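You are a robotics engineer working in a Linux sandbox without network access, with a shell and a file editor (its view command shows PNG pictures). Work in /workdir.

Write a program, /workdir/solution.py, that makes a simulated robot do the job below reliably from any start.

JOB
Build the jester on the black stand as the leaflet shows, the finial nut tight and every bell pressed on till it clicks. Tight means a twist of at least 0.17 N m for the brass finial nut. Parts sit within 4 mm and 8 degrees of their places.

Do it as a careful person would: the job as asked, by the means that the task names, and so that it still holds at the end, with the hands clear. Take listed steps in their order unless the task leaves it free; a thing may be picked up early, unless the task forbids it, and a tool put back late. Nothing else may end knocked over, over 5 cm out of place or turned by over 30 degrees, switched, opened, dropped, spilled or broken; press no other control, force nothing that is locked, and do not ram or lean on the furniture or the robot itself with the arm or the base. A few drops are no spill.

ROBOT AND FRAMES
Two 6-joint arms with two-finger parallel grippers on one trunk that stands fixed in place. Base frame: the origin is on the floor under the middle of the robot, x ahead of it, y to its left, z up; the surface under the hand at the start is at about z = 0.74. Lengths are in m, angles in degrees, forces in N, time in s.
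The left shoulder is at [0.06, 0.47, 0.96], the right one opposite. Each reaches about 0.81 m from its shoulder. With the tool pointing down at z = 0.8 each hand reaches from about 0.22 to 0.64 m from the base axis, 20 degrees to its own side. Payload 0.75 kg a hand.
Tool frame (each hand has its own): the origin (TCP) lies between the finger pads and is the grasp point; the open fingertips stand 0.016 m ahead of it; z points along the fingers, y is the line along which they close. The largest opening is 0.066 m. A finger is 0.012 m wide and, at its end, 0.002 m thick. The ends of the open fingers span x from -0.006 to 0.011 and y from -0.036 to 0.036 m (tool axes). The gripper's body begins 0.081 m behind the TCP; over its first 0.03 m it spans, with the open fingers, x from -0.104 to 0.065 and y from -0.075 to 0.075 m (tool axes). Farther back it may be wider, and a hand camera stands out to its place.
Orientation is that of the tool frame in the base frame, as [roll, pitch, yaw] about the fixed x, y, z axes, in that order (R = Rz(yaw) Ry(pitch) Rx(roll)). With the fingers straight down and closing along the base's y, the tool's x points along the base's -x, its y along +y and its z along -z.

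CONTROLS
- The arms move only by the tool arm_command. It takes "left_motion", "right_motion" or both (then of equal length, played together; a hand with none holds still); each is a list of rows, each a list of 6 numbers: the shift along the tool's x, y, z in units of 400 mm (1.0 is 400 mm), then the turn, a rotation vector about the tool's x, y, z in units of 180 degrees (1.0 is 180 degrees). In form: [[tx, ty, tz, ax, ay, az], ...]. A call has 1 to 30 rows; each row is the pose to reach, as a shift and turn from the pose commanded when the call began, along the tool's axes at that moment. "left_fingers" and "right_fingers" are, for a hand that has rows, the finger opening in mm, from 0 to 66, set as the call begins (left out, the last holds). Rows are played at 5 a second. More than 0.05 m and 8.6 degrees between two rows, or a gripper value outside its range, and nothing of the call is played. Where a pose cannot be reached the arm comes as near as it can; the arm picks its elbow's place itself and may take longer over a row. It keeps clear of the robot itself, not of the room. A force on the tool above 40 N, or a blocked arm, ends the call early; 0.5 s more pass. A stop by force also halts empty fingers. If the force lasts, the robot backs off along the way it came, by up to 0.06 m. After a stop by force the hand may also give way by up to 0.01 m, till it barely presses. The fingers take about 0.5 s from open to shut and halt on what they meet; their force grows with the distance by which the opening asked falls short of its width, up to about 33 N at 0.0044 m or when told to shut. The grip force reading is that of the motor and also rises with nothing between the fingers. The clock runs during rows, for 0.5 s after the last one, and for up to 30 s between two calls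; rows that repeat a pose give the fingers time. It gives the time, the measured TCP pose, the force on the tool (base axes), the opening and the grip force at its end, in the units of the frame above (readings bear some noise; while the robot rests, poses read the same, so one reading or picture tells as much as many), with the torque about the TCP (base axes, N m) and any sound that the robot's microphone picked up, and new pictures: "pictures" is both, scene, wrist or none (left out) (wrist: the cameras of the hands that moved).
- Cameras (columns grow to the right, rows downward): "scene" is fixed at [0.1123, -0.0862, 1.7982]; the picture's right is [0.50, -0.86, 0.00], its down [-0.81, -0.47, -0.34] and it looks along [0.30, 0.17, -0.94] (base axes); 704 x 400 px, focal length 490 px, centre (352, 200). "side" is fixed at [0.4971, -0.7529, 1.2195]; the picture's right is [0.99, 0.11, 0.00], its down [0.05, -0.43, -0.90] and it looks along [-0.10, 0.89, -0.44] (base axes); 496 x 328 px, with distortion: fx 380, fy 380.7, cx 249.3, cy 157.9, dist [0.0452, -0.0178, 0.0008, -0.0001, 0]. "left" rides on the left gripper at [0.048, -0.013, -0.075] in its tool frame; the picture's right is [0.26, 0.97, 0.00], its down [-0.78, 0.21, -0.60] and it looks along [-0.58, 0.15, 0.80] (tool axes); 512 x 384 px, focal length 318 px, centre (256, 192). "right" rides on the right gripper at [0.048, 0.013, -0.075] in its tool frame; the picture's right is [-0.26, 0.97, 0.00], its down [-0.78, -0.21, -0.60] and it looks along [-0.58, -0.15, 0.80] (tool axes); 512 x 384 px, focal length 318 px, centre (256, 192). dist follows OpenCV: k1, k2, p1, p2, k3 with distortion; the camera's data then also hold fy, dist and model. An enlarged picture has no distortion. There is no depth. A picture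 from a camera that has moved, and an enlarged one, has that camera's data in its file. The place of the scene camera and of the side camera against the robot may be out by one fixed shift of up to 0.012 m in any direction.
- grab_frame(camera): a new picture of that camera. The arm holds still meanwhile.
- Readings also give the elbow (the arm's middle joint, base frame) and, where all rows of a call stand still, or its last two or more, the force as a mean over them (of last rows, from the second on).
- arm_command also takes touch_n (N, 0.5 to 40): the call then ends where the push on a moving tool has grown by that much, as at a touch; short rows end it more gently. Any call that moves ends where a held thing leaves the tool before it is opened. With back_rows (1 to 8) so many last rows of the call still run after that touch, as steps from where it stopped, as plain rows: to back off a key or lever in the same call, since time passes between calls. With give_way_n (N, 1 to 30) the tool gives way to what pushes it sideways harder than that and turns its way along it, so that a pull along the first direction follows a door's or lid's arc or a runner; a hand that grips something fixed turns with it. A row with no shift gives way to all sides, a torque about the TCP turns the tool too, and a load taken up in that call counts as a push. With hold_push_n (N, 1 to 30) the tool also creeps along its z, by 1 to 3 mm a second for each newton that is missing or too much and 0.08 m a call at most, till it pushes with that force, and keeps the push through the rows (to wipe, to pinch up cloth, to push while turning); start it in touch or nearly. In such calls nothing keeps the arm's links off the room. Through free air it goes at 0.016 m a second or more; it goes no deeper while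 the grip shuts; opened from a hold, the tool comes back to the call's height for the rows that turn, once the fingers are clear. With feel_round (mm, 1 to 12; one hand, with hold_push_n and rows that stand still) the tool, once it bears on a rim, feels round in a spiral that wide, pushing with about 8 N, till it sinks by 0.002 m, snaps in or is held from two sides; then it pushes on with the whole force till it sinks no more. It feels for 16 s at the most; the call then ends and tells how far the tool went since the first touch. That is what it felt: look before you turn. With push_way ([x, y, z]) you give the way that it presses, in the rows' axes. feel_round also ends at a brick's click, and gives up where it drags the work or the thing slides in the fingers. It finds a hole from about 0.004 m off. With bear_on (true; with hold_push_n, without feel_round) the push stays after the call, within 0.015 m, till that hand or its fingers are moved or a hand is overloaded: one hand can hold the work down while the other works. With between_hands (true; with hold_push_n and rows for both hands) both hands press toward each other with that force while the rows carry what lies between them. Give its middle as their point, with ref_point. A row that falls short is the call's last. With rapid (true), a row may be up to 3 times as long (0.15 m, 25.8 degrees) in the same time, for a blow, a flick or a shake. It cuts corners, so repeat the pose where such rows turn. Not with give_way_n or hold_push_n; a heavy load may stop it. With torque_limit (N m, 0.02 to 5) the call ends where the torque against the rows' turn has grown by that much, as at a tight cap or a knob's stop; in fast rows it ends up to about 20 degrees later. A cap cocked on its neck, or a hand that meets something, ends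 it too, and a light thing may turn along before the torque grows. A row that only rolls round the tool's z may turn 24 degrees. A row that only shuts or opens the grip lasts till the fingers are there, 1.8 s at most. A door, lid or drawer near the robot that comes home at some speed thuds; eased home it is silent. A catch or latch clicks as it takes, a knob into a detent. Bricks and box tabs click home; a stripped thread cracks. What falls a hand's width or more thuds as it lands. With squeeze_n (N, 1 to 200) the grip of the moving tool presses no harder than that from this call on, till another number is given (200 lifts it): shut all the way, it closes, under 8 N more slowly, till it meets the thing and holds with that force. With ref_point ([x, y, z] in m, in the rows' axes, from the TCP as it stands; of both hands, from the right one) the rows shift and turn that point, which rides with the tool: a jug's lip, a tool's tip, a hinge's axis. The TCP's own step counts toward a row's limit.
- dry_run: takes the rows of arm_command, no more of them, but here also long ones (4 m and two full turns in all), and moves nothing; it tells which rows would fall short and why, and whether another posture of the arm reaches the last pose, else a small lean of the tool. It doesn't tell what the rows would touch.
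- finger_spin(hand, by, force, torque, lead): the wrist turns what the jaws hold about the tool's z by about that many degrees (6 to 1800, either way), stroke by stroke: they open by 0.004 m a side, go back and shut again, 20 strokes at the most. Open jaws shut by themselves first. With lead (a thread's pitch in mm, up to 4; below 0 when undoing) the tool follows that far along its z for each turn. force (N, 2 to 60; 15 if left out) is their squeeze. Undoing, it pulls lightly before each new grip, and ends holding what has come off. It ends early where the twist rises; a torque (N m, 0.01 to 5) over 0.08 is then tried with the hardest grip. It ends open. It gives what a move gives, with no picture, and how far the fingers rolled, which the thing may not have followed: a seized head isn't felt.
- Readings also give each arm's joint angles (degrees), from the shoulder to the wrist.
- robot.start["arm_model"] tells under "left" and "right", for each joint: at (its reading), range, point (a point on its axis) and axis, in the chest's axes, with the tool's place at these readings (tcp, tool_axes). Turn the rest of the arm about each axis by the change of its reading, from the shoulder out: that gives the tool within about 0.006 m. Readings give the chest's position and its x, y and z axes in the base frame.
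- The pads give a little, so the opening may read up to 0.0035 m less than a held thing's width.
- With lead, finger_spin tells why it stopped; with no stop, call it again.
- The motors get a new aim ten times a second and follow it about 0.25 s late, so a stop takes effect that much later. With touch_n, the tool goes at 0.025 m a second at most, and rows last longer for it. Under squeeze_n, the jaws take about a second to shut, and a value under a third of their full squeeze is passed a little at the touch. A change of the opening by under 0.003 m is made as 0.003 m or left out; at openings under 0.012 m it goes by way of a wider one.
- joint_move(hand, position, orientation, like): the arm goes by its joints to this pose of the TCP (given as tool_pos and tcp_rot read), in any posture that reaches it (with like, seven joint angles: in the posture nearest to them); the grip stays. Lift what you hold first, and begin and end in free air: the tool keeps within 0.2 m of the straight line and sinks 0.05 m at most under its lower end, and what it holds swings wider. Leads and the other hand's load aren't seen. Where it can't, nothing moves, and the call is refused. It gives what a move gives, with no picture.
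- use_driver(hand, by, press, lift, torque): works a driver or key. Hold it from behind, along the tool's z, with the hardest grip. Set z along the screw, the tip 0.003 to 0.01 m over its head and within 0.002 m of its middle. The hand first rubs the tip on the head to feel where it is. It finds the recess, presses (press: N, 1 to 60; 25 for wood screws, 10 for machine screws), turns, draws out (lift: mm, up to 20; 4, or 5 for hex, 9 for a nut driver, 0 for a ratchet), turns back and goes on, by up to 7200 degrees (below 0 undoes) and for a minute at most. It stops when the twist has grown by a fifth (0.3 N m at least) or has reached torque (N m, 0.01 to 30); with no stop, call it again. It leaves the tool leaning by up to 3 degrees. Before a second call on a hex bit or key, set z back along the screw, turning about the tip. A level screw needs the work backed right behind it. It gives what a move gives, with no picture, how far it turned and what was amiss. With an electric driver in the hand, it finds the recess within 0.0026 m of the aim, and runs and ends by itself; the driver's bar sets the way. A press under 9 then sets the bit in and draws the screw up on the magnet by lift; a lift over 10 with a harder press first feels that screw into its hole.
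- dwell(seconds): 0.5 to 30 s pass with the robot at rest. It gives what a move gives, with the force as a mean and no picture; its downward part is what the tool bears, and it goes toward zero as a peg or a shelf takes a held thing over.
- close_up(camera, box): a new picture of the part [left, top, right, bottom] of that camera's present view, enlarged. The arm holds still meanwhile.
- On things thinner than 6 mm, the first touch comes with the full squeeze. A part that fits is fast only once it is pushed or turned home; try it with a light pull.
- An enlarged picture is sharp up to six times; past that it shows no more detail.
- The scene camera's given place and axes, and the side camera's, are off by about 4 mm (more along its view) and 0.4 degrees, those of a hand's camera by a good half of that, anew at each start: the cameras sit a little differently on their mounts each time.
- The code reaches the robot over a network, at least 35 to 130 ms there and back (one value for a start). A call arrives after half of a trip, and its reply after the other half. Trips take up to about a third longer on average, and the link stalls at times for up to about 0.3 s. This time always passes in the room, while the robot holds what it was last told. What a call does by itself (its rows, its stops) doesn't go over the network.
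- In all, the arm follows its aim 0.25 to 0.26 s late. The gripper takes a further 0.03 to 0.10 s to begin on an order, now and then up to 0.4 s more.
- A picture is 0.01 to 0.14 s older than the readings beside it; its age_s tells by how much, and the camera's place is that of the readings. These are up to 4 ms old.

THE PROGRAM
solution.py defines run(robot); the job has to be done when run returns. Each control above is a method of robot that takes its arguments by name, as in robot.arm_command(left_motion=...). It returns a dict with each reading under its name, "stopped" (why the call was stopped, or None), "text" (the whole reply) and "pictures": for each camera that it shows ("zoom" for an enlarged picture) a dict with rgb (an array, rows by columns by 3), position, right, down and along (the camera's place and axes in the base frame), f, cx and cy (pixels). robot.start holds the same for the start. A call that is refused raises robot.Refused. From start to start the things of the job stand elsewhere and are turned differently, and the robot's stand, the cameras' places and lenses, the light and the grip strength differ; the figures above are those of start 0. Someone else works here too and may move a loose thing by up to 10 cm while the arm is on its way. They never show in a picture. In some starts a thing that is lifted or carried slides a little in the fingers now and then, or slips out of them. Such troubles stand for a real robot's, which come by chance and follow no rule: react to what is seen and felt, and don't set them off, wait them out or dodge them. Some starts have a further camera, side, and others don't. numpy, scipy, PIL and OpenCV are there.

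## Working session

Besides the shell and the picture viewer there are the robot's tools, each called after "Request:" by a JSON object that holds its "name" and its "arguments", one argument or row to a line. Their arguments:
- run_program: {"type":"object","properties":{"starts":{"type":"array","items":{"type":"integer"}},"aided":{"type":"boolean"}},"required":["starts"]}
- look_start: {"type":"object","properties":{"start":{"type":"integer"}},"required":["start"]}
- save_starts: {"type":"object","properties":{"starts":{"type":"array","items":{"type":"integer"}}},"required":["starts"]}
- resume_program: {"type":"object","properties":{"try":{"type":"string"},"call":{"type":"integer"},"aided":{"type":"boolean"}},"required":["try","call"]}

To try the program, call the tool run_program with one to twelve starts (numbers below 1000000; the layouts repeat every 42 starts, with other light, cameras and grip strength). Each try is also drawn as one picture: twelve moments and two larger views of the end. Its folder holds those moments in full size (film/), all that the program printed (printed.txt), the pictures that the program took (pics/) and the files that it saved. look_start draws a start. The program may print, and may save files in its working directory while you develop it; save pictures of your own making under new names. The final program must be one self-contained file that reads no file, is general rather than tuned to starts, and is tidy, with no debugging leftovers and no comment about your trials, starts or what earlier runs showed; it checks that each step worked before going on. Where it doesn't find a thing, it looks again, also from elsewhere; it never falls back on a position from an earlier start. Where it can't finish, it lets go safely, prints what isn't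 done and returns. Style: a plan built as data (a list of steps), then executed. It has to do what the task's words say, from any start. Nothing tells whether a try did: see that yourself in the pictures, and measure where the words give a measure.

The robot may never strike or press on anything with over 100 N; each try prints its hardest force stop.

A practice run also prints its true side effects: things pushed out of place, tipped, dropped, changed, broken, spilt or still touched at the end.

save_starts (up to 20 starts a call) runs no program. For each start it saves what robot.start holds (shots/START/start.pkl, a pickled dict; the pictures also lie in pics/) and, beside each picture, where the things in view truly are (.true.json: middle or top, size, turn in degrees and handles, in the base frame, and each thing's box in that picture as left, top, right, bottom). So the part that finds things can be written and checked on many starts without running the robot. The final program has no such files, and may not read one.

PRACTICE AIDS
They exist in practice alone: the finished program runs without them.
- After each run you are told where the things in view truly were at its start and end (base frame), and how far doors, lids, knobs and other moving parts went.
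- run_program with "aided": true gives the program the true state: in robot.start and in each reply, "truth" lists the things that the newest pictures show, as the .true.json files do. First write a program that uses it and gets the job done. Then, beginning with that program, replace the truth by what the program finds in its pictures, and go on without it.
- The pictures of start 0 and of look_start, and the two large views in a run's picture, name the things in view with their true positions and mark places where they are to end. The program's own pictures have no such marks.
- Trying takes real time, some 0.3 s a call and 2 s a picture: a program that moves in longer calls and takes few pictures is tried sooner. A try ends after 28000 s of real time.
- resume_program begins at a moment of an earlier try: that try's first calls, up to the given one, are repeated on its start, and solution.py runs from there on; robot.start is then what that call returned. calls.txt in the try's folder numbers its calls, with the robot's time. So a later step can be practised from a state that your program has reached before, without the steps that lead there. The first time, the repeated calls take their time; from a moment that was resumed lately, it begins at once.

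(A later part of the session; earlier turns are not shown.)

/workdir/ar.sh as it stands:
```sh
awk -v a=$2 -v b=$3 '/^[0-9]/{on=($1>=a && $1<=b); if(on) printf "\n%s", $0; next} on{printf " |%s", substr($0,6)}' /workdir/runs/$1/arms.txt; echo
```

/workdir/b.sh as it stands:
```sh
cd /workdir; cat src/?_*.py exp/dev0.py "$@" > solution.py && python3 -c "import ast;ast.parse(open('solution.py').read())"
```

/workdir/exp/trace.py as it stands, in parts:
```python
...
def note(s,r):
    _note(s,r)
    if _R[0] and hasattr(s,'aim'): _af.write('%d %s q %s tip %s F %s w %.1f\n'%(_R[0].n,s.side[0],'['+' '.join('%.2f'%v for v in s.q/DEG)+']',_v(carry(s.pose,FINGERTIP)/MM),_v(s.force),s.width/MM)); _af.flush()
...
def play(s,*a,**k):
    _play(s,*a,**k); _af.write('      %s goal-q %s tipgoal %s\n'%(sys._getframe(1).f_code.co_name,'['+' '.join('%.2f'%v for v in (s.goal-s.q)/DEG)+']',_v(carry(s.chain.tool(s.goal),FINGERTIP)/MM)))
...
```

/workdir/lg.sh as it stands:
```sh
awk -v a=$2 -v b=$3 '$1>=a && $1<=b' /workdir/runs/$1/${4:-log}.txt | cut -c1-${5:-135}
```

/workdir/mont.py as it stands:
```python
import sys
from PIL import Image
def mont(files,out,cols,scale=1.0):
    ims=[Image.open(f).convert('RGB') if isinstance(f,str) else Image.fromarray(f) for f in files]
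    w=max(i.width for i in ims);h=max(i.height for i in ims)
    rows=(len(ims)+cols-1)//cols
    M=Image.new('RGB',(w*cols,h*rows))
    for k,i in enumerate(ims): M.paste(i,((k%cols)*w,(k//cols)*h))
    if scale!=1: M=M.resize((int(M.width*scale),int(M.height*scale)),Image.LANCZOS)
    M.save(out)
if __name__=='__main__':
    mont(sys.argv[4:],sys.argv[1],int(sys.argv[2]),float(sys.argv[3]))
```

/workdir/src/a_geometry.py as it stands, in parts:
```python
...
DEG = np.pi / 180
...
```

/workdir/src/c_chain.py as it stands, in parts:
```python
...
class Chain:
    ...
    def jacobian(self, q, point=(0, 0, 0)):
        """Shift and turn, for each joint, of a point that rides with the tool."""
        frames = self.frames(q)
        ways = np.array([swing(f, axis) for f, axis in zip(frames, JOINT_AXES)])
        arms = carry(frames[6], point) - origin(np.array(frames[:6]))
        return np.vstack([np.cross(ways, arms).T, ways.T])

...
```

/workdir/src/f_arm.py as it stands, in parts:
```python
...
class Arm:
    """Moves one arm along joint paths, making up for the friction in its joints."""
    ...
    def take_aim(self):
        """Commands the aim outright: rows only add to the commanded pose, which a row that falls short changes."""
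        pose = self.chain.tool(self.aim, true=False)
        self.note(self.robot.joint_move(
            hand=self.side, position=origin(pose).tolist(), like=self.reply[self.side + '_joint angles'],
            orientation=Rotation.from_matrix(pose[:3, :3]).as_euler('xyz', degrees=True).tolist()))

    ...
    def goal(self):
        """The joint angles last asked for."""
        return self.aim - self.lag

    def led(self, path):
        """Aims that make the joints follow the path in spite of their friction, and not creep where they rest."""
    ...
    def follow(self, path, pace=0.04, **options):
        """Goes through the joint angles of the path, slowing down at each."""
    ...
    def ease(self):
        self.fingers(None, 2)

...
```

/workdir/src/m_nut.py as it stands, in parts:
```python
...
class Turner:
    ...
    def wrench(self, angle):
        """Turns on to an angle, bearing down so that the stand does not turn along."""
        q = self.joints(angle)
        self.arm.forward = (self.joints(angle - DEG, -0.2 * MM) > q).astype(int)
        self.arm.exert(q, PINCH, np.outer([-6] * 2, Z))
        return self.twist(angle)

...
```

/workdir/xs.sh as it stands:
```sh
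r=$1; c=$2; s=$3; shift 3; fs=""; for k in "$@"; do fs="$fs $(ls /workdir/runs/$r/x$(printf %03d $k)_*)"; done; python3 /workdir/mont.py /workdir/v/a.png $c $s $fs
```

```bash
cd /workdir && sh ar.sh 033_start8 1219 1233 | cut -c1-200;  sh ar.sh 033_start8 1246 1251 | cut -c1-200; sh ar.sh 033_start8 1028 1036 | cut -c1-200; sh xs.sh 033_start8 3 0.7 102 103 104 125 126 132
```

```text
1219 l q [-53.63 41.90 42.83 12.05 81.53 30.28] tip [439.8 8.9 965.8] F [11.5 -16.7 3.7] w 11.6 | follow goal-q [0.05 -0.50 0.70 -0.02 -0.69 -0.07] tipgoal [440.3 8.9 967.2]
1220 l q [-53.63 41.90 42.83 12.05 81.53 30.28] tip [439.8 8.9 965.8] F [11.3 -16.7 3.0] w 11.6
1223 l q [-53.34 40.80 47.22 11.71 78.18 29.76] tip [439.6 11.4 953.1] F [11.0 -15.1 3.2] w 11.7 | settle goal-q [-0.11 0.08 -0.34 0.14 0.01 -0.29] tipgoal [439.8 10.1 954.4]
1224 l q [-53.47 40.84 46.66 11.92 78.42 29.54] tip [439.7 10.2 956.0] F [11.6 -14.0 3.3] w 11.7 | settle goal-q [0.02 0.04 0.22 -0.06 -0.22 -0.07] tipgoal [439.8 10.1 954.4]
1225 l q [-53.46 40.80 46.33 11.76 78.74 29.63] tip [439.4 10.1 958.0] F [9.6 -12.7 2.5] w 11.7 | settle goal-q [0.01 0.08 0.55 0.09 -0.54 -0.16] tipgoal [439.8 10.1 954.4]
1226 l q [-53.49 40.85 47.07 11.90 78.14 29.47] tip [439.3 10.3 953.6] F [9.0 -12.2 2.0] w 11.7 | settle goal-q [0.04 0.02 -0.19 -0.05 0.05 -0.00] tipgoal [439.8 10.1 954.4]
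1227 l q [-53.50 40.76 47.21 12.04 77.87 29.17] tip [439.9 10.1 954.0] F [8.2 -12.3 2.6] w 11.7 | settle goal-q [0.05 0.12 -0.33 -0.18 0.32 0.30] tipgoal [439.8 10.1 954.4]
1228 l q [-53.52 40.52 48.49 12.11 76.71 28.99] tip [439.7 10.1 949.7] F [10.0 -13.2 2.4] w 11.7 | glide goal-q [0.07 0.30 -0.48 -0.21 0.43 0.28] tipgoal [439.8 10.1 949.0]
1229 l q [-53.54 40.18 49.19 12.22 76.09 28.81] tip [439.7 10.2 949.5] F [5.7 -8.6 4.0] w 11.7 | glide goal-q [0.09 0.62 -0.19 -0.27 0.09 0.27] tipgoal [439.8 10.1 944.0]
1230 l q [-53.53 40.13 49.26 12.16 76.58 28.86] tip [438.5 11.8 949.2] F [0.5 0.3 -2.2] w 11.7 | exert goal-q [0.08 0.70 -1.39 -0.27 0.70 0.44] tipgoal [439.8 10.1 949.7]
1231 l q [-53.48 40.19 49.42 12.26 76.73 28.96] tip [438.5 13.3 947.5] F [4.6 -3.8 2.7] w 11.7 | exert goal-q [0.03 0.63 -1.44 -0.36 0.44 0.31] tipgoal [439.8 10.1 949.2]
1232 l q [-53.51 40.86 45.52 11.41 79.57 30.08] tip [437.8 9.3 961.4] F [-10.0 11.9 -4.4] w 11.6 | glide goal-q [0.06 0.14 -0.10 0.40 -0.07 -0.36] tipgoal [439.8 10.1 960.9]

1246 l q [-55.71 50.00 30.35 17.69 91.39 29.10] tip [439.7 7.9 953.3] F [3.8 -6.7 -0.5] w 11.6 | settle goal-q [-0.02 0.00 -0.31 0.01 0.14 -0.04] tipgoal [439.8 7.6 955.0]
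1247 l q [-55.75 50.09 29.99 17.52 91.55 29.07] tip [439.1 7.0 954.2] F [7.4 -10.1 0.7] w 11.6 | settle goal-q [0.02 -0.08 0.05 0.18 -0.02 -0.01] tipgoal [439.8 7.6 955.0]
1248 l q [-55.74 49.16 32.14 17.53 90.01 28.71] tip [439.3 7.1 952.5] F [10.9 -17.6 4.8] w 11.6 | glide goal-q [0.01 0.33 0.02 0.16 -0.01 -0.10] tipgoal [439.8 7.6 949.2]
1249 l q [-55.77 49.25 30.83 17.53 91.58 28.96] tip [437.7 8.8 958.1] F [-5.8 8.8 -3.7] w 11.6 | exert goal-q [0.04 0.53 0.09 0.16 -0.68 -0.08] tipgoal [439.8 7.6 952.7]
1250 l q [-55.79 49.88 29.34 17.02 93.09 29.72] tip [435.1 8.9 958.7] F [-9.3 13.8 -4.0] w 11.6 | exert goal-q [0.06 0.46 -0.56 0.68 -0.68 -0.40] tipgoal [439.8 7.6 958.1]
1251 l q [-55.77 51.01 26.66 17.74 93.77 30.01] tip [439.6 7.1 962.4] F [-10.3 15.1 -4.7] w 11.6 | glide goal-q [0.05 -0.22 0.59 -0.03 -0.33 -0.38] tipgoal [439.8 7.6 961.5]

1028 r q [68.93 43.98 75.60 -91.33 66.41 68.09] tip [447.0 -2.4 946.3] F [-1.3 -4.5 2.5] w 14.8 | settle goal-q [-0.02 0.02 -0.18 -0.09 0.27 -0.06] tipgoal [447.5 -2.7 947.8]
1029 r q [68.91 43.89 75.37 -91.42 66.45 68.20] tip [447.5 -1.8 948.9] F [-0.1 1.6 2.8] w 14.8 | settle goal-q [0.00 0.11 0.05 -0.00 0.23 -0.16] tipgoal [447.5 -2.7 947.8]
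1030 r q [68.92 44.00 75.36 -91.36 66.68 67.90] tip [447.4 -2.5 948.0] F [0.7 2.0 2.0] w 14.8 | settle goal-q [-0.01 0.00 0.06 -0.06 0.00 0.13] tipgoal [447.5 -2.7 947.8]
1031 r q [68.92 44.45 75.45 -91.70 66.80 68.41] tip [447.5 -2.7 944.1] F [-1.3 -0.7 3.9] w 14.8 | glide goal-q [-0.01 0.05 0.06 0.02 -0.10 0.26] tipgoal [447.5 -2.7 943.0]
1032 r q [68.88 44.81 75.52 -92.30 66.68 69.25] tip [448.0 -2.0 941.6] F [1.9 2.1 4.6] w 14.8 | glide goal-q [0.03 0.21 0.06 0.35 0.03 0.06] tipgoal [447.5 -2.7 938.0]
1033 r q [68.86 44.79 75.54 -92.24 66.65 69.35] tip [448.1 -2.2 941.4] F [0.7 0.9 8.0] w 14.8 | exert goal-q [0.05 -0.14 -0.01 0.49 0.05 -0.50] tipgoal [447.5 -2.7 941.6]
1034 r q [68.82 44.77 75.75 -92.26 66.51 69.73] tip [448.1 -2.5 940.2] F [1.9 5.3 13.2] w 14.8 | exert goal-q [0.08 -0.09 -0.22 0.48 0.19 -0.84] tipgoal [447.5 -2.7 941.3]
1035 r q [68.29 42.07 79.95 -93.90 62.58 70.44] tip [446.6 -3.1 940.6] F [5.5 13.7 -8.9] w 14.8 | glide goal-q [0.06 -1.22 0.20 -0.66 0.26 -0.42] tipgoal [446.5 -2.8 954.3]
```

View /workdir/v/a.png

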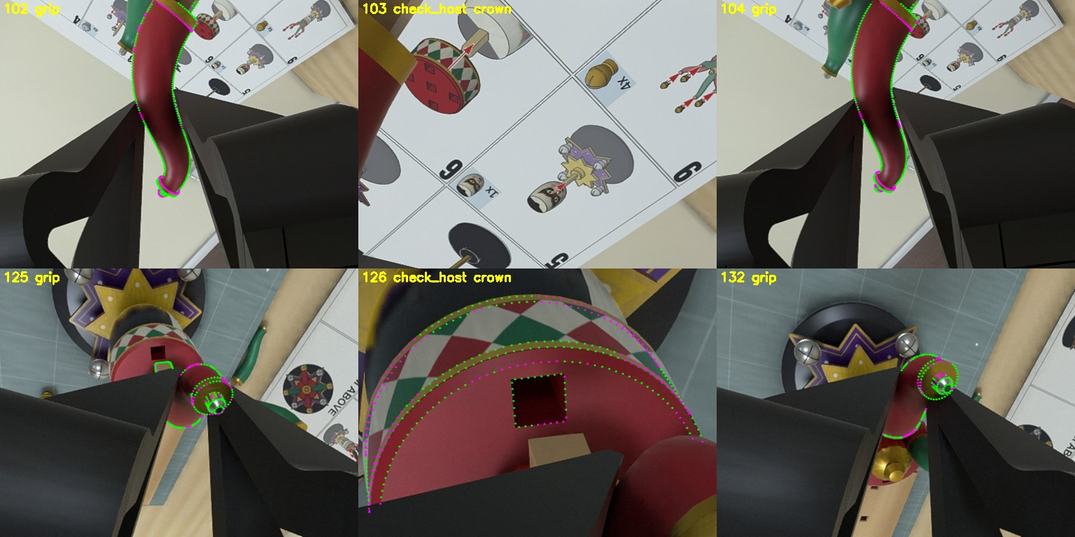

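```bash
cd /workdir && sh lg.sh 033_start4 160 202 | cut -c1-110; echo; sh lg.sh 033_start6 305 340 | cut -c1-110; echo; sh lg.sh 033_start5 455 492 | cut -c1-110
```

```text
 163    shut w 17.1 [-0.8 -0.0 -0.7]
 166    grip 0.45 [0.5 0.1 -0.2 0.2 -0.4 0.0] w 17.1 #15
 169    grip 0.47 [0.0 0.0 -0.1 -0.3 0.2 -0.1] w 17.1 #16
 170    check_host ruff 0.69 [0.5 0.2 0.1 0.0 -0.0 0.0] #17
 177     press 6 [0.1 2.1 2.1] F [-0.7 -0.8 8.0]
 178     press 11 [-0.2 2.6 1.1] F [8.5 9.4 14.7]
 178    sink [0.1 -0.4 7.8] -> [-0.2 2.6 1.1] True F [8.5 9.4 14.7] lean 0
 179     push [-0.6 -0.5 -7.0] [-0.9 0.6 -0.2] F [8.4 8.0 14.6]
 180     push [-0.9 -0.7 -10.0] [-0.4 0.3 -0.2] F [-1.1 -1.3 12.5]
 181     push [-1.2 -0.9 -13.0] [0.2 -0.1 -0.4] F [-4.8 -6.0 14.8]
 182     push [-1.5 -1.1 -16.0] [-0.2 0.2 -0.5] F [-5.2 -5.4 17.5]
 183     push [-1.7 -1.3 -19.0] [-0.5 -0.1 -0.2] F [-4.4 -5.5 18.9]
 184     push [2.4 -1.1 -17.0] [-0.4 0.8 -0.7] F [-5.7 -5.5 17.4]
 187    grip 0.46 [0.2 -0.0 -0.6 1.5 6.3 0.6] w 17.1 #18
 194    sink [1.8 1.1 9.4] -> [-0.2 0.4 1.5] True F [2.2 2.8 4.2] lean 7
 195     push [-0.7 -0.5 -7.0] [-0.6 -0.6 -2.6] F [8.7 8.6 12.6]
 196     push [-0.9 -0.6 -10.0] [-0.5 -0.3 -0.9] F [-2.8 -3.5 11.2]
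 197     push [-1.2 -0.8 -13.0] [0.0 0.3 -1.1] F [-3.1 -4.7 14.6]
 198    >> 198 heard: snap
 198     push [-1.5 -1.0 -16.0] [0.3 0.2 -1.2] F [-1.2 -2.9 16.0]
 202 CHECKPOINT 202 silver bell
 202 FIT silver bell t 394 real 437

 311    shut w 17.5 [3.5 -0.0 0.2]
 314    grip 0.45 [-1.6 -0.0 -0.9 -0.4 -0.1 -0.1] w 17.5 #36
 317    grip 0.48 [-0.0 -0.0 -0.1 -0.1 -0.2 -0.0] w 17.5 #37
 318    check_host ruff 0.35 [-0.7 1.0 0.7 -0.0 0.0 0.0] #38
 324    sink [0.0 0.7 7.2] -> [-2.6 -0.4 0.0] True F [0.1 0.1 4.2] lean 15
 325     push [0.6 -0.6 -7.0] [0.1 0.5 -1.0] F [2.4 -1.2 8.7]
 326     push [0.9 -0.9 -10.0] [0.1 -0.1 -1.2] F [2.8 -0.8 17.6]
 327     push [1.2 -1.1 -13.0] [-0.1 0.5 -1.0] F [3.8 -2.2 19.2]
 328     push [1.4 -1.4 -16.0] [-3.1 2.9 -4.2] F [1.5 -0.3 18.1]
 329     push [1.7 -1.6 -19.0] [-0.6 1.5 -6.6] F [1.0 1.4 21.6]
 330     push [5.5 -1.5 -17.0] [-2.4 1.8 -10.0] F [0.6 5.0 16.6]
 333    grip 0.49 [-2.0 1.0 -2.4 -3.5 24.1 25.1] w 15.0 #39
 333 Setback: the left arm does not reach there
 333 CHECKPOINT 333 setback
 333   free_hands
 338    grip 0.49 [-0.0 0.2 -0.3 -0.5 -0.4 0.6] w 15.0 #40
 338   set_down

 459    shut w 17.3 [-0.2 -0.0 -0.9]
 462    grip 0.44 [-0.1 0.2 -0.1 -0.4 0.5 0.3] w 17.3 #54
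 465    grip 0.46 [-0.0 0.0 0.1 -0.1 -0.0 0.1] w 17.3 #55
 466    check_host ruff 0.59 [0.2 -0.2 0.1 0.0 0.0 0.0] #56
 472    sink [0.3 0.0 7.9] -> [0.6 0.3 0.5] True F [0.4 0.0 4.7] lean 23
 473     push [0.1 -0.9 -7.0] [0.1 -0.2 -0.9] F [2.3 -0.4 10.5]
 474     push [0.1 -1.2 -10.0] [-0.8 -0.3 -1.6] F [4.4 -1.5 12.9]
 475     push [0.1 -1.6 -13.0] [0.3 0.2 -1.7] F [6.3 -1.6 18.1]
 476     push [0.1 -2.0 -16.0] [-0.2 0.5 -1.8] F [6.5 -2.2 18.9]
 477     push [0.2 -2.4 -19.0] [0.2 -0.1 -0.5] F [6.6 -2.2 20.3]
 478     push [4.1 -2.1 -17.0] [-0.2 0.2 -0.8] F [0.6 1.5 18.0]
 481    grip 0.41 [-1.2 -0.0 -1.5 0.1 -3.5 -0.1] w 17.3 #57
 483    sink [0.1 -0.1 6.6] -> [-0.2 -0.2 0.5] True F [0.1 -0.2 3.5] lean 19
 484     push [0.1 -0.8 -7.0] [-0.8 0.3 -1.7] F [3.1 -2.4 8.0]
 485     push [0.1 -1.1 -10.0] [0.2 -0.2 -1.6] F [6.2 -2.9 14.8]
 486     push [0.1 -1.4 -13.0] [0.7 0.3 -1.2] F [6.8 -3.1 17.3]
 487     push [0.2 -1.7 -16.0] [-0.0 0.1 -1.0] F [6.6 -2.6 18.4]
 488    >> 488 heard: snap
 488     push [0.2 -2.1 -19.0] [0.2 -0.5 -0.9] F [6.8 -3.5 17.9]
 492 CHECKPOINT 492 silver bell
 492 Done: press the silver bells on the ruff
 492 FIT frill t 913 real 1067
```

```bash
cd /workdir && sh ar.sh 033_start4 171 178 | cut -c1-200;  sh ar.sh 033_start6 319 328 | cut -c1-200; sh lg.sh 033_start1 2428 2444 | cut -c1-110;  sh ar.sh 033_start1 2432 2439 | cut -c1-200; sh xs.sh 033_start6 3 0.7 37 38 39
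```

```text
171 r q [46.01 55.65 47.17 1.56 76.87 -33.75] tip [462.3 -51.1 797.6] F [1.6 0.3 3.6] w 17.1 | settle goal-q [0.14 -0.49 -0.06 -0.27 0.05 0.30] tipgoal [463.1 -49.8 802.8]
172 r q [46.22 55.23 47.73 1.20 77.09 -33.45] tip [460.2 -52.4 799.0] F [-7.6 -8.6 2.5] w 17.1 | settle goal-q [-0.07 -0.07 -0.62 0.10 -0.17 0.01] tipgoal [463.1 -49.8 802.8]
173 r q [46.13 55.52 47.68 1.48 76.07 -33.63] tip [462.3 -50.0 796.2] F [5.3 6.1 2.3] w 17.1 | settle goal-q [0.02 -0.36 -0.57 -0.18 0.85 0.18] tipgoal [463.1 -49.8 802.8]
174 r q [46.09 55.29 46.60 1.21 77.21 -33.27] tip [464.4 -49.6 804.0] F [4.1 2.6 2.8] w 17.1 | settle goal-q [0.06 -0.13 0.51 0.09 -0.29 -0.17] tipgoal [463.1 -49.8 802.8]
175 r q [46.13 55.13 47.07 1.25 77.05 -33.65] tip [463.2 -50.2 803.2] F [-3.5 -4.1 2.0] w 17.1 | settle goal-q [0.02 0.03 0.04 0.05 -0.13 0.20] tipgoal [463.1 -49.8 802.8]
176 r q [46.19 55.60 47.11 1.39 76.14 -33.44] tip [463.7 -48.1 798.3] F [4.0 5.4 8.9] w 17.1 | glide goal-q [-0.04 0.07 0.41 -0.09 -0.16 -0.01] tipgoal [463.1 -49.8 795.5]
177 r q [46.24 55.52 47.40 1.45 75.84 -33.51] tip [463.1 -47.7 797.6] F [-0.7 -0.8 8.0] w 17.1 | exert goal-q [-0.09 -0.05 -0.03 -0.15 0.50 0.06] tipgoal [463.1 -49.8 798.3]
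178 r q [46.27 55.53 47.59 1.50 75.57 -33.50] tip [462.8 -47.2 796.5] F [8.5 9.4 14.7] w 17.1 | exert goal-q [-0.12 -0.01 -0.17 -0.20 0.68 0.05] tipgoal [463.1 -49.8 797.6]

319 l q [-49.28 23.16 107.07 -4.94 36.76 2.03] tip [349.6 116.2 809.2] F [0.2 -0.5 3.2] w 17.5 | settle goal-q [-0.02 0.08 0.15 0.10 -0.09 0.21] tipgoal [349.0 116.9 807.9]
320 l q [-49.21 23.29 107.04 -4.84 36.77 2.12] tip [350.1 116.8 808.3] F [0.8 -1.0 2.7] w 17.5 | settle goal-q [-0.10 -0.05 0.18 0.00 -0.10 0.13] tipgoal [349.0 116.9 807.9]
321 l q [-49.30 23.26 107.31 -4.76 36.75 2.26] tip [348.5 117.8 807.3] F [1.4 -0.4 2.9] w 17.5 | settle goal-q [-0.01 -0.02 -0.08 -0.07 -0.08 -0.02] tipgoal [349.0 116.9 807.9]
322 l q [-49.48 23.20 107.16 -4.45 36.62 1.64] tip [348.9 116.1 808.5] F [3.2 -1.5 3.4] w 17.5 | settle goal-q [0.18 0.04 0.06 -0.39 0.05 0.60] tipgoal [349.0 116.9 807.9]
323 l q [-49.28 23.07 107.58 -4.73 36.24 2.08] tip [349.0 117.7 807.9] F [-0.1 -1.1 4.0] w 17.5 | settle goal-q [-0.02 0.16 -0.36 -0.11 0.43 0.16] tipgoal [349.0 116.9 807.9]
324 l q [-49.44 24.07 107.54 -5.54 35.82 2.90] tip [346.4 116.5 800.7] F [0.1 0.1 4.2] w 17.5 | glide goal-q [0.13 0.07 -0.08 0.57 -0.29 -0.49] tipgoal [349.0 116.9 800.6]
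325 l q [-49.40 24.16 107.63 -5.52 35.66 3.22] tip [346.5 117.0 799.7] F [2.4 -1.2 8.7] w 17.5 | exert goal-q [-0.04 -0.09 -0.09 -0.02 0.16 -0.33] tipgoal [346.4 116.5 800.7]
326 l q [-49.23 24.12 108.17 -6.36 34.62 4.43] tip [346.6 116.9 798.5] F [2.8 -0.8 17.6] w 17.5 | exert goal-q [-0.15 -0.31 0.34 0.28 -0.50 -0.51] tipgoal [346.4 116.4 799.7]
327 l q [-49.28 23.70 109.52 -6.41 32.38 4.37] tip [346.6 117.4 797.5] F [3.8 -2.2 19.2] w 17.5 | exert goal-q [-0.15 -0.14 0.05 0.23 -0.19 -0.27] tipgoal [346.5 116.4 798.5]
328 l q [-49.30 23.57 110.93 -6.93 30.85 5.38] tip [343.5 120.3 793.3] F [1.5 -0.3 18.1] w 17.5 | exert goal-q [-0.11 -0.24 -0.38 0.25 -0.44 -0.43] tipgoal [346.5 116.3 797.5]
2428    grip 0.59 [-0.2 -0.1 0.8 0.1 0.7 -0.2] w 15.5 #183
2429    check_host red horn 0.51 [-0.7 -0.4 0.4 -0.0 0.0 -0.0] #184
2433    sink [-0.1 -0.1 7.1] -> [3.5 -0.6 0.6] True F [5.5 3.4 6.2] lean 39
2434     push [-3.0 -0.2 -7.0] [-5.3 -0.7 -10.4] F [2.6 -0.1 8.3]
2435     push [-4.3 -0.3 -10.0] [-2.3 -0.4 -12.3] F [-1.7 -3.6 12.0]
2436     push [-5.6 -0.5 -13.0] [-0.8 -1.2 -1.0] F [-10.3 -13.5 15.6]
2437     push [-6.9 -0.6 -16.0] [0.7 0.9 -0.2] F [5.9 0.7 28.6]
2438     push [-8.2 -0.7 -19.0] [-3.4 -2.1 -0.7] F [-9.8 -14.5 22.0]
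2439     push [-3.3 -0.6 -17.0] [3.0 2.2 0.1] F [-0.3 -6.2 29.5]
2442    grip 0.30 [-6.8 0.4 -3.2 -1.0 37.3 0.3] w 15.2 #185

2432 r q [43.72 40.96 50.22 -7.88 52.79 8.28] tip [562.5 -29.9 970.4] F [1.4 1.1 4.7] w 15.5 | settle goal-q [0.09 0.11 -0.26 -0.34 0.25 0.14] tipgoal [562.6 -29.8 970.7]
2433 r q [43.67 41.36 50.94 -8.73 51.32 8.43] tip [565.9 -30.4 964.0] F [5.5 3.4 6.2] w 15.5 | glide goal-q [0.15 -0.23 0.32 0.38 0.37 0.18] tipgoal [562.6 -29.8 963.4]
2434 r q [44.03 41.41 52.24 -9.11 51.42 8.69] tip [560.6 -31.1 953.5] F [2.6 -0.1 8.3] w 15.5 | exert goal-q [-0.36 -0.05 -1.30 0.38 -0.09 -0.25] tipgoal [565.9 -30.4 964.0]
2435 r q [44.14 41.94 53.21 -9.14 50.96 9.14] tip [558.3 -31.5 941.2] F [-1.7 -3.6 12.0] w 15.3 | exert goal-q [-0.58 -0.18 -1.15 0.74 -0.86 -0.57] tipgoal [565.9 -30.4 953.5]
2436 r q [43.55 42.67 51.42 -6.62 53.28 8.30] tip [557.3 -32.7 940.1] F [-10.3 -13.5 15.6] w 15.2 | exert goal-q [-0.55 1.16 -1.83 0.80 -0.64 -0.85] tipgoal [565.8 -30.4 941.1]
2437 r q [43.54 42.50 52.01 -6.59 52.27 8.59] tip [558.1 -31.7 939.9] F [5.9 0.7 28.6] w 15.2 | exert goal-q [-0.58 0.92 -1.26 0.83 -0.87 -0.59] tipgoal [565.8 -30.4 940.1]
2438 r q [43.44 42.52 51.55 -5.81 54.03 8.03] tip [554.6 -33.8 939.2] F [-9.8 -14.5 22.0] w 15.2 | exert goal-q [-0.52 1.51 -2.18 0.33 -1.17 -0.63] tipgoal [565.7 -30.4 939.9]
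2439 r q [43.68 41.48 54.51 -7.28 49.57 9.82] tip [557.8 -31.6 939.4] F [-0.3 -6.2 29.5] w 15.2 | exert goal-q [-0.52 0.89 -1.08 0.46 -1.11 -0.74] tipgoal [565.9 -30.3 939.3]
```

View /workdir/v/a.png

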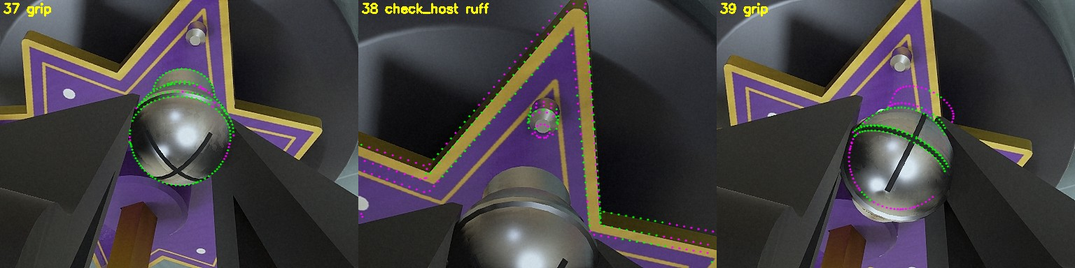

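```bash
cd /workdir && for i in 3 4 5 6 7 8 9 10 11 12; do echo "--- e$i: $(wc -l < exp/e$i.py)"; head -c 420 exp/e$i.py | tr '\n' ';' | cut -c1-420; echo; done; ls *.md notes* 2>/dev/null
```

```text
--- e3: 25
def run(robot):;    b=Bot(robot); rng=np.random.default_rng(0); L=[];    def rec(tag): L.append(dict(tag=tag,h=h,qc=qc.copy(),r={k:v for k,v in b.r.items() if k!='pictures'}));    def play(qs,tag,**kw):;        nonlocal qc;        p0,R0=fk(h,qc); rows=[];        for q in qs:;            p,R=fk(h,q); rows.append([float(x) for x in np.r_[R0.T@(p-p0)/.4,logr(R0.T@R)/np.pi]]);        b.r=robot.arm_command(**{h+'_motion':

--- e4: 24
def run(robot):;    b=Bot(robot); rng=np.random.default_rng(0); L=[];    def rec(tag): L.append(dict(tag=tag,h=h,qc=qc.copy(),r={k:v for k,v in b.r.items() if k!='pictures'}));    def play(qs,tag,**kw):;        nonlocal qc;        p0,R0=fk(h,qc); rows=[];        for q in qs:;            p,R=fk(h,q); rows.append([float(x) for x in np.r_[R0.T@(p-p0)/.4,logr(R0.T@R)/np.pi]]);        b.r=robot.arm_command(**{h+'_motion':

--- e5: 25
def run(robot):;    b=Bot(robot); rng=np.random.default_rng(0); L=[];    def rec(tag): L.append(dict(tag=tag,h=h,qc=qc.copy(),r={k:v for k,v in b.r.items() if k!='pictures'}));    def play(qs,tag,**kw):;        nonlocal qc;        p0,R0=fk(h,qc); rows=[];        for q in qs:;            p,R=fk(h,q); rows.append([float(x) for x in np.r_[R0.T@(p-p0)/.4,logr(R0.T@R)/np.pi]]);        b.r=robot.arm_command(**{h+'_motion':

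--- e6: 33
def run(robot):;    b=Bot(robot); rng=np.random.default_rng(1); T=robot.start['truth'];    P={t['name'].split()[-1]:A(t['centre']) for t in T};    def look(h,c,az,tilt,d,name,half=80,roll=0):;        R=toolR(azim(h,c)+az,tilt,roll); s=1 if h=='right' else -1;        v=A([.048,.014*s,-.075])+d*unit([-.30,-.08*s,.95]);        b.go(h,A(c)-R@v,R,it=1,hold=3); pic=b.grab(h,name);        u,v=proj(pic,c); u+=du[h][0]; v+=du

--- e7: 44
def run(robot):;    P={t['name'].split()[-1]:np.array(t['centre']) for t in robot.start['truth']};    A={h:Arm(robot,h) for h in ('left','right')}; D={};    d=robot.start['pictures']['scene']; mat,_=find_mat(Picture(d,stated_pose(d)));    park={'left':np.array([50,-10,100,0,80,0])*DEG,'right':np.array([-50,-10,100,0,80,0])*DEG};    for h,a in A.items(): a.take_aim(); a.follow([park[h]]);    def look(h,c,az,tilt,dist,

--- e8: 27
KINDS=[STAND,RUFF,FRILL,HEAD,CROWN,NUT,SILVER_BELL,GOLD_BELL,RED_HORN,GREEN_HORN];def setup(robot):;    B=Bench(robot); d=robot.start['pictures']['scene']; B.mat,_=find_mat(Picture(d,stated_pose(d)));    for t in robot.start['truth']:;        k=[k for k in KINDS if k.name in t['name']][0];        if k not in HORNS and not t['tilt']: B.things.append(Thing(k,frame(Z*t['yaw']*DEG,[*t['centre'][:2],t['foot_top_z'][0]])))

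--- e9: 12
RESUME='010_start3/ck_0051';def run(robot):;    robot=Spy(robot); B=restore(robot); L,R=B.arms; S=B.things[0]; t=find(B,RUFF); a=L;    t0=time.time(); H=Holds(B,a,t,alike(RUFF,S.pose@shift(.038*Z)),.13); c,k=best_grasp(RUFF.costs,H,Holds(B,a,t,t.pose,.03)); print(c,k,time.time()-t0,H.cramp(k)); seat=H.pose(k);    pick(B,a,t,k);    B.travel(a,a.chain.joints(shift(.135*Z)@seat@inverse(a.grip))); n=len(a.sightings); p=B

--- e10: 18
RESUME='011_start3/ck_0086';def run(robot):;    robot=Spy(robot); B=restore(robot); L,R=B.arms; S,ruff=B.things[:2];    for i,off in enumerate((0,1.5,2.5)):;        t=find(B,SILVER_BELL); t0=time.time(); O=[];        for a in B.arms:;            H=Holds(B,a,t,alike(t.kind,ruff.pose@shift(RUFF_PINS[i]*MM)),.02); O.append((*best_grasp(t.kind.costs,H,Holds(B,a,t,t.pose,.03)),H,a)); print(a.side,O[-1][:2],time.time()-t0)

--- e11: 7
def run(robot):;    robot=Spy(robot); A=[Arm(robot,h) for h in ('left','right')];    for a,s in zip(A,(1,-1)):;        a.take_aim(); a.follow([np.array([35*s,-20,105,0,85,0])*DEG]); print(a.reply['text'] if s>0 else '');    for a,s in zip(A,(1,-1)):;        for q in ([35,-20,105,0,85,0],[-40,-20,105,0,85,0],[-40,20,70,0,85,0],[-40,20,70,0,40,0],[-40,20,70,40,40,0],[-40,20,70,40,40,90],[-40,20,70,0,40,0],[-40,35,40,0,

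--- e12: 19
RESUME='011_start3/ck_0086';def run(robot):;    robot=Spy(robot); B=restore(robot); L,R=B.arms; D=[];    KP=np.array([170,200,230,78,37,10.]);    R.take_aim(); B.park(L);    for a,p,az,t in ((R,[.35,-.2,MAT_Z],20,10),(R,[.37,-.14,MAT_Z],100,35)):;        T=shift(p)@tool_axes(az*DEG,t*DEG)@shift(-FINGERTIP);        B.travel(a,a.chain.joints(shift(.04*Z)@T),0); a.take_aim(); a.glide(shift(.012*Z)@T);        def rec(tag
```

```bash
cd /workdir && cat > exp/e20.py <<'E'
def run(robot):
    a=Arm(robot,'left'); b=Arm(robot,'right'); L=[]
    b.take_aim(); b.follow([np.array([-35,-20,105,0,85,0])*DEG])
    q0=np.array([-40,15,80,-8,65,5])*DEG
    a.take_aim(); a.follow([q0]); a.take_aim()
    def rec(tag): L.append((tag,a.q.copy(),a.goal.copy(),a.aim.copy(),a.wrench.copy(),a.chain.jacobian(a.q),a.reply['t']))
    def ramp(tag,step,n,shares,jm=False,**o):
        for sg in (1,-1):
            for i in range(n):
                g=a.goal; path=[g+sg*step*DEG*s for s in shares]
                if jm: a.aim=a.led(path)[-1]; a.take_aim()
                else: a.play(a.led(path),**o)
                rec(tag+'+-'[sg<0])
    ramp('one.25',.25,20,[1]); ramp('ease.25',.25,20,[.3,.6,.84,.96,1]); ramp('one.7',.7,14,[1]); ramp('ease.7',.7,14,[.25,.5,.75,.9,.975,1])
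    ramp('jm.25',.25,20,[1],True); ramp('jm.7',.7,14,[1],True); ramp('touch.7',.7,14,[1],touch_n=35); ramp('rapid.7',.7,14,[1],rapid=True)
    a.ease()
    for i in range(20): a.note(robot.dwell(seconds=.5)); rec('dwell')
    for i in range(20): a.play([a.aim]); rec('still')
    pickle.dump(L,open('L.pkl','wb'))
E
sh b.sh exp/e20.py
```

```text
(no output)
```

Request:
{"name": "run_program", "arguments": {
  "starts": [1,4,5,6],
  "aided": true
}}

```text
start 1: the program ran to its end; ended at 328 s after 306 calls; force stops 0; side effects: none; picture: runs/034_start1/film.png
truly, at the start (base frame, m): black jester stand middle [0.499, -0.028, 0.827], turned -167.0 degrees; purple ruff middle [0.548, 0.216, 0.757], turned 84.0 degrees; yellow frill middle [0.437, 0.401, 0.754], turned 81.0 degrees; masked jester head middle [0.323, 0.238, 0.777], turned 26.0 degrees; harlequin crown middle [0.38, 0.125, 0.76], turned -70.0 degrees; red horn middle [0.502, -0.1, 0.766], turned 149.0 degrees; green horn middle [0.631, -0.18, 0.761], turned 168.0 degrees; red horn middle [0.632, -0.136, 0.754], turned 102.0 degrees; green horn middle [0.663, -0.386, 0.747], turned 32.0 degrees; brass finial nut middle [0.312, 0.16, 0.762], turned -29.0 degrees; silver bell middle [0.335, 0.025, 0.76], turned 13.0 degrees; gold bell middle [0.399, -0.138, 0.759], turned -133.0 degrees; silver bell middle [0.326, -0.335, 0.76], turned -171.0 degrees; gold bell middle [0.321, -0.226, 0.759], turned 180.0 degrees; silver bell middle [0.446, -0.235, 0.76], turned -3.0 degrees; gold bell middle [0.468, -0.435, 0.748], turned -83.0 degrees
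truly, at the end (base frame, m): black jester stand middle [0.499, -0.028, 0.827], turned -167.0 degrees; purple ruff middle [0.548, 0.216, 0.757], turned 84.0 degrees; yellow frill middle [0.437, 0.401, 0.754], turned 81.0 degrees; masked jester head middle [0.323, 0.238, 0.777], turned 26.0 degrees; harlequin crown middle [0.38, 0.125, 0.76], turned -70.0 degrees; red horn middle [0.502, -0.1, 0.766], turned 149.0 degrees; green horn middle [0.631, -0.18, 0.761], turned 168.0 degrees; red horn middle [0.632, -0.136, 0.754], turned 102.0 degrees; green horn middle [0.663, -0.386, 0.747], turned 32.0 degrees; brass finial nut middle [0.312, 0.16, 0.762], turned -29.0 degrees; silver bell middle [0.335, 0.025, 0.76], turned 13.0 degrees; gold bell middle [0.399, -0.138, 0.759], turned -133.0 degrees; silver bell middle [0.326, -0.335, 0.76], turned -171.0 degrees; gold bell middle [0.321, -0.226, 0.759], turned 180.0 degrees; silver bell middle [0.446, -0.235, 0.76], turned -3.0 degrees; gold bell middle [0.468, -0.435, 0.748], turned -83.0 degrees

start 4: the program ran to its end; ended at 333 s after 306 calls; force stops 0; side effects: none; picture: runs/034_start4/film.png
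truly, at the start (base frame, m): black jester stand middle [0.41, -0.09, 0.827], turned 170.0 degrees; purple ruff middle [0.562, 0.233, 0.757], turned -180.0 degrees; yellow frill middle [0.427, 0.271, 0.755], turned -80.0 degrees; masked jester head middle [0.32, 0.192, 0.777], turned 75.0 degrees; harlequin crown middle [0.336, 0.073, 0.76], turned -150.0 degrees; red horn middle [0.585, -0.313, 0.756], turned 154.0 degrees; green horn middle [0.522, -0.343, 0.796], turned 0.0 degrees; red horn middle [0.568, -0.037, 0.756], turned 143.0 degrees; green horn middle [0.58, -0.364, 0.756], turned -12.0 degrees; brass finial nut middle [0.481, 0.127, 0.762], turned -133.0 degrees; silver bell middle [0.324, -0.458, 0.76], turned -81.0 degrees; gold bell middle [0.438, -0.458, 0.759], turned -74.0 degrees; silver bell middle [0.422, -0.286, 0.76], turned -145.0 degrees; gold bell middle [0.283, -0.26, 0.759], turned 27.0 degrees; silver bell middle [0.299, -0.117, 0.76], turned -126.0 degrees; gold bell middle [0.356, -0.345, 0.759], turned -6.0 degrees
truly, at the end (base frame, m): black jester stand middle [0.41, -0.09, 0.827], turned 170.0 degrees; purple ruff middle [0.562, 0.233, 0.757], turned -180.0 degrees; yellow frill middle [0.427, 0.271, 0.755], turned -80.0 degrees; masked jester head middle [0.32, 0.192, 0.777], turned 75.0 degrees; harlequin crown middle [0.336, 0.073, 0.76], turned -150.0 degrees; red horn middle [0.585, -0.313, 0.756], turned 154.0 degrees; green horn middle [0.522, -0.343, 0.796], turned 0.0 degrees; red horn middle [0.568, -0.037, 0.756], turned 143.0 degrees; green horn middle [0.58, -0.364, 0.756], turned -12.0 degrees; brass finial nut middle [0.481, 0.127, 0.762], turned -133.0 degrees; silver bell middle [0.324, -0.458, 0.76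], turned -81.0 degrees; gold bell middle [0.438, -0.458, 0.759], turned -74.0 degrees; silver bell middle [0.422, -0.286, 0.76], turned -145.0 degrees; gold bell middle [0.283, -0.26, 0.759], turned 27.0 degrees; silver bell middle [0.299, -0.117, 0.76], turned -126.0 degrees; gold bell middle [0.356, -0.345, 0.759], turned -6.0 degrees

start 5: the program ran to its end; ended at 339 s after 306 calls; force stops 0; side effects: none; picture: runs/034_start5/film.png
truly, at the start (base frame, m): black jester stand middle [0.449, 0.115, 0.827], turned 138.0 degrees; purple ruff middle [0.51, 0.401, 0.757], turned -177.0 degrees; yellow frill middle [0.479, 0.547, 0.753], turned 69.0 degrees; masked jester head middle [0.342, 0.324, 0.777], turned 138.0 degrees; harlequin crown middle [0.297, 0.128, 0.76], turned 163.0 degrees; red horn middle [0.575, 0.046, 0.756], turned 64.0 degrees; green horn middle [0.646, -0.252, 0.747], turned 29.0 degrees; red horn middle [0.592, -0.106, 0.761], turned -102.0 degrees; green horn middle [0.579, -0.153, 0.756], turned -30.0 degrees; brass finial nut middle [0.292, 0.447, 0.762], turned -26.0 degrees; silver bell middle [0.394, -0.242, 0.76], turned 31.0 degrees; gold bell middle [0.291, -0.253, 0.759], turned -25.0 degrees; silver bell middle [0.359, -0.332, 0.75], turned -118.0 degrees; gold bell middle [0.489, -0.272, 0.751], turned 44.0 degrees; silver bell middle [0.349, -0.116, 0.76], turned 78.0 degrees; gold bell middle [0.302, -0.083, 0.759], turned 72.0 degrees
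truly, at the end (base frame, m): black jester stand middle [0.449, 0.115, 0.827], turned 138.0 degrees; purple ruff middle [0.51, 0.401, 0.757], turned -177.0 degrees; yellow frill middle [0.479, 0.547, 0.753], turned 69.0 degrees; masked jester head middle [0.342, 0.324, 0.777], turned 138.0 degrees; harlequin crown middle [0.297, 0.128, 0.76], turned 163.0 degrees; red horn middle [0.575, 0.046, 0.756], turned 64.0 degrees; green horn middle [0.646, -0.252, 0.747], turned 29.0 degrees; red horn middle [0.592, -0.106, 0.761], turned -102.0 degrees; green horn middle [0.579, -0.153, 0.756], turned -30.0 degrees; brass finial nut middle [0.292, 0.447, 0.762], turned -26.0 degrees; silver bell middle [0.394, -0.242, 0.76], turned 31.0 degrees; gold bell middle [0.291, -0.253, 0.759], turned -25.0 degrees; silver bell middle [0.359, -0.332, 0.75], turned -118.0 degrees; gold bell middle [0.489, -0.272, 0.751], turned 44.0 degrees; silver bell middle [0.349, -0.116, 0.76], turned 78.0 degrees; gold bell middle [0.302, -0.083, 0.759], turned 72.0 degrees

start 6: the program ran to its end; ended at 321 s after 306 calls; force stops 0; side effects: none; picture: runs/034_start6/film.png
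truly, at the start (base frame, m): black jester stand middle [0.38, 0.08, 0.827], turned 90.0 degrees; purple ruff middle [0.507, 0.289, 0.757], turned 73.0 degrees; yellow frill middle [0.42, 0.436, 0.755], turned -79.0 degrees; masked jester head middle [0.29, 0.356, 0.777], turned -2.0 degrees; harlequin crown middle [0.365, 0.235, 0.76], turned -69.0 degrees; red horn middle [0.585, 0.113, 0.756], turned 145.0 degrees; green horn middle [0.604, -0.244, 0.756], turned -28.0 degrees; red horn middle [0.597, -0.117, 0.756], turned -64.0 degrees; green horn middle [0.547, 0.054, 0.756], turned 8.0 degrees; brass finial nut middle [0.294, 0.18, 0.762], turned 112.0 degrees; silver bell middle [0.476, 0.039, 0.76], turned -90.0 degrees; gold bell middle [0.372, -0.123, 0.759], turned -107.0 degrees; silver bell middle [0.407, -0.035, 0.76], turned -52.0 degrees; gold bell middle [0.362, -0.086, 0.759], turned 140.0 degrees; silver bell middle [0.295, -0.234, 0.76], turned -59.0 degrees; gold bell middle [0.369, -0.325, 0.75], turned 33.0 degrees
truly, at the end (base frame, m): black jester stand middle [0.38, 0.08, 0.827], turned 90.0 degrees; purple ruff middle [0.507, 0.289, 0.757], turned 73.0 degrees; yellow frill middle [0.42, 0.436, 0.755], turned -79.0 degrees; masked jester head middle [0.29, 0.356, 0.777], turned -2.0 degrees; harlequin crown middle [0.365, 0.235, 0.76], turned -69.0 degrees; red horn middle [0.585, 0.113, 0.756], turned 145.0 degrees; green horn middle [0.604, -0.244, 0.756], turned -28.0 degrees; red horn middle [0.597, -0.117, 0.756], turned -64.0 degrees; green horn middle [0.547, 0.054, 0.756], turned 8.0 degrees; brass finial nut middle [0.294, 0.18, 0.762], turned 112.0 degrees; silver bell middle [0.476, 0.039, 0.76], turned -90.0 degrees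; gold bell middle [0.372, -0.123, 0.759], turned -107.0 degrees; silver bell middle [0.407, -0.035, 0.76], turned -52.0 degrees; gold bell middle [0.362, -0.086, 0.759], turned 140.0 degrees; silver bell middle [0.295, -0.234, 0.76], turned -59.0 degrees; gold bell middle [0.369, -0.325, 0.75], turned 33.0 degrees
```

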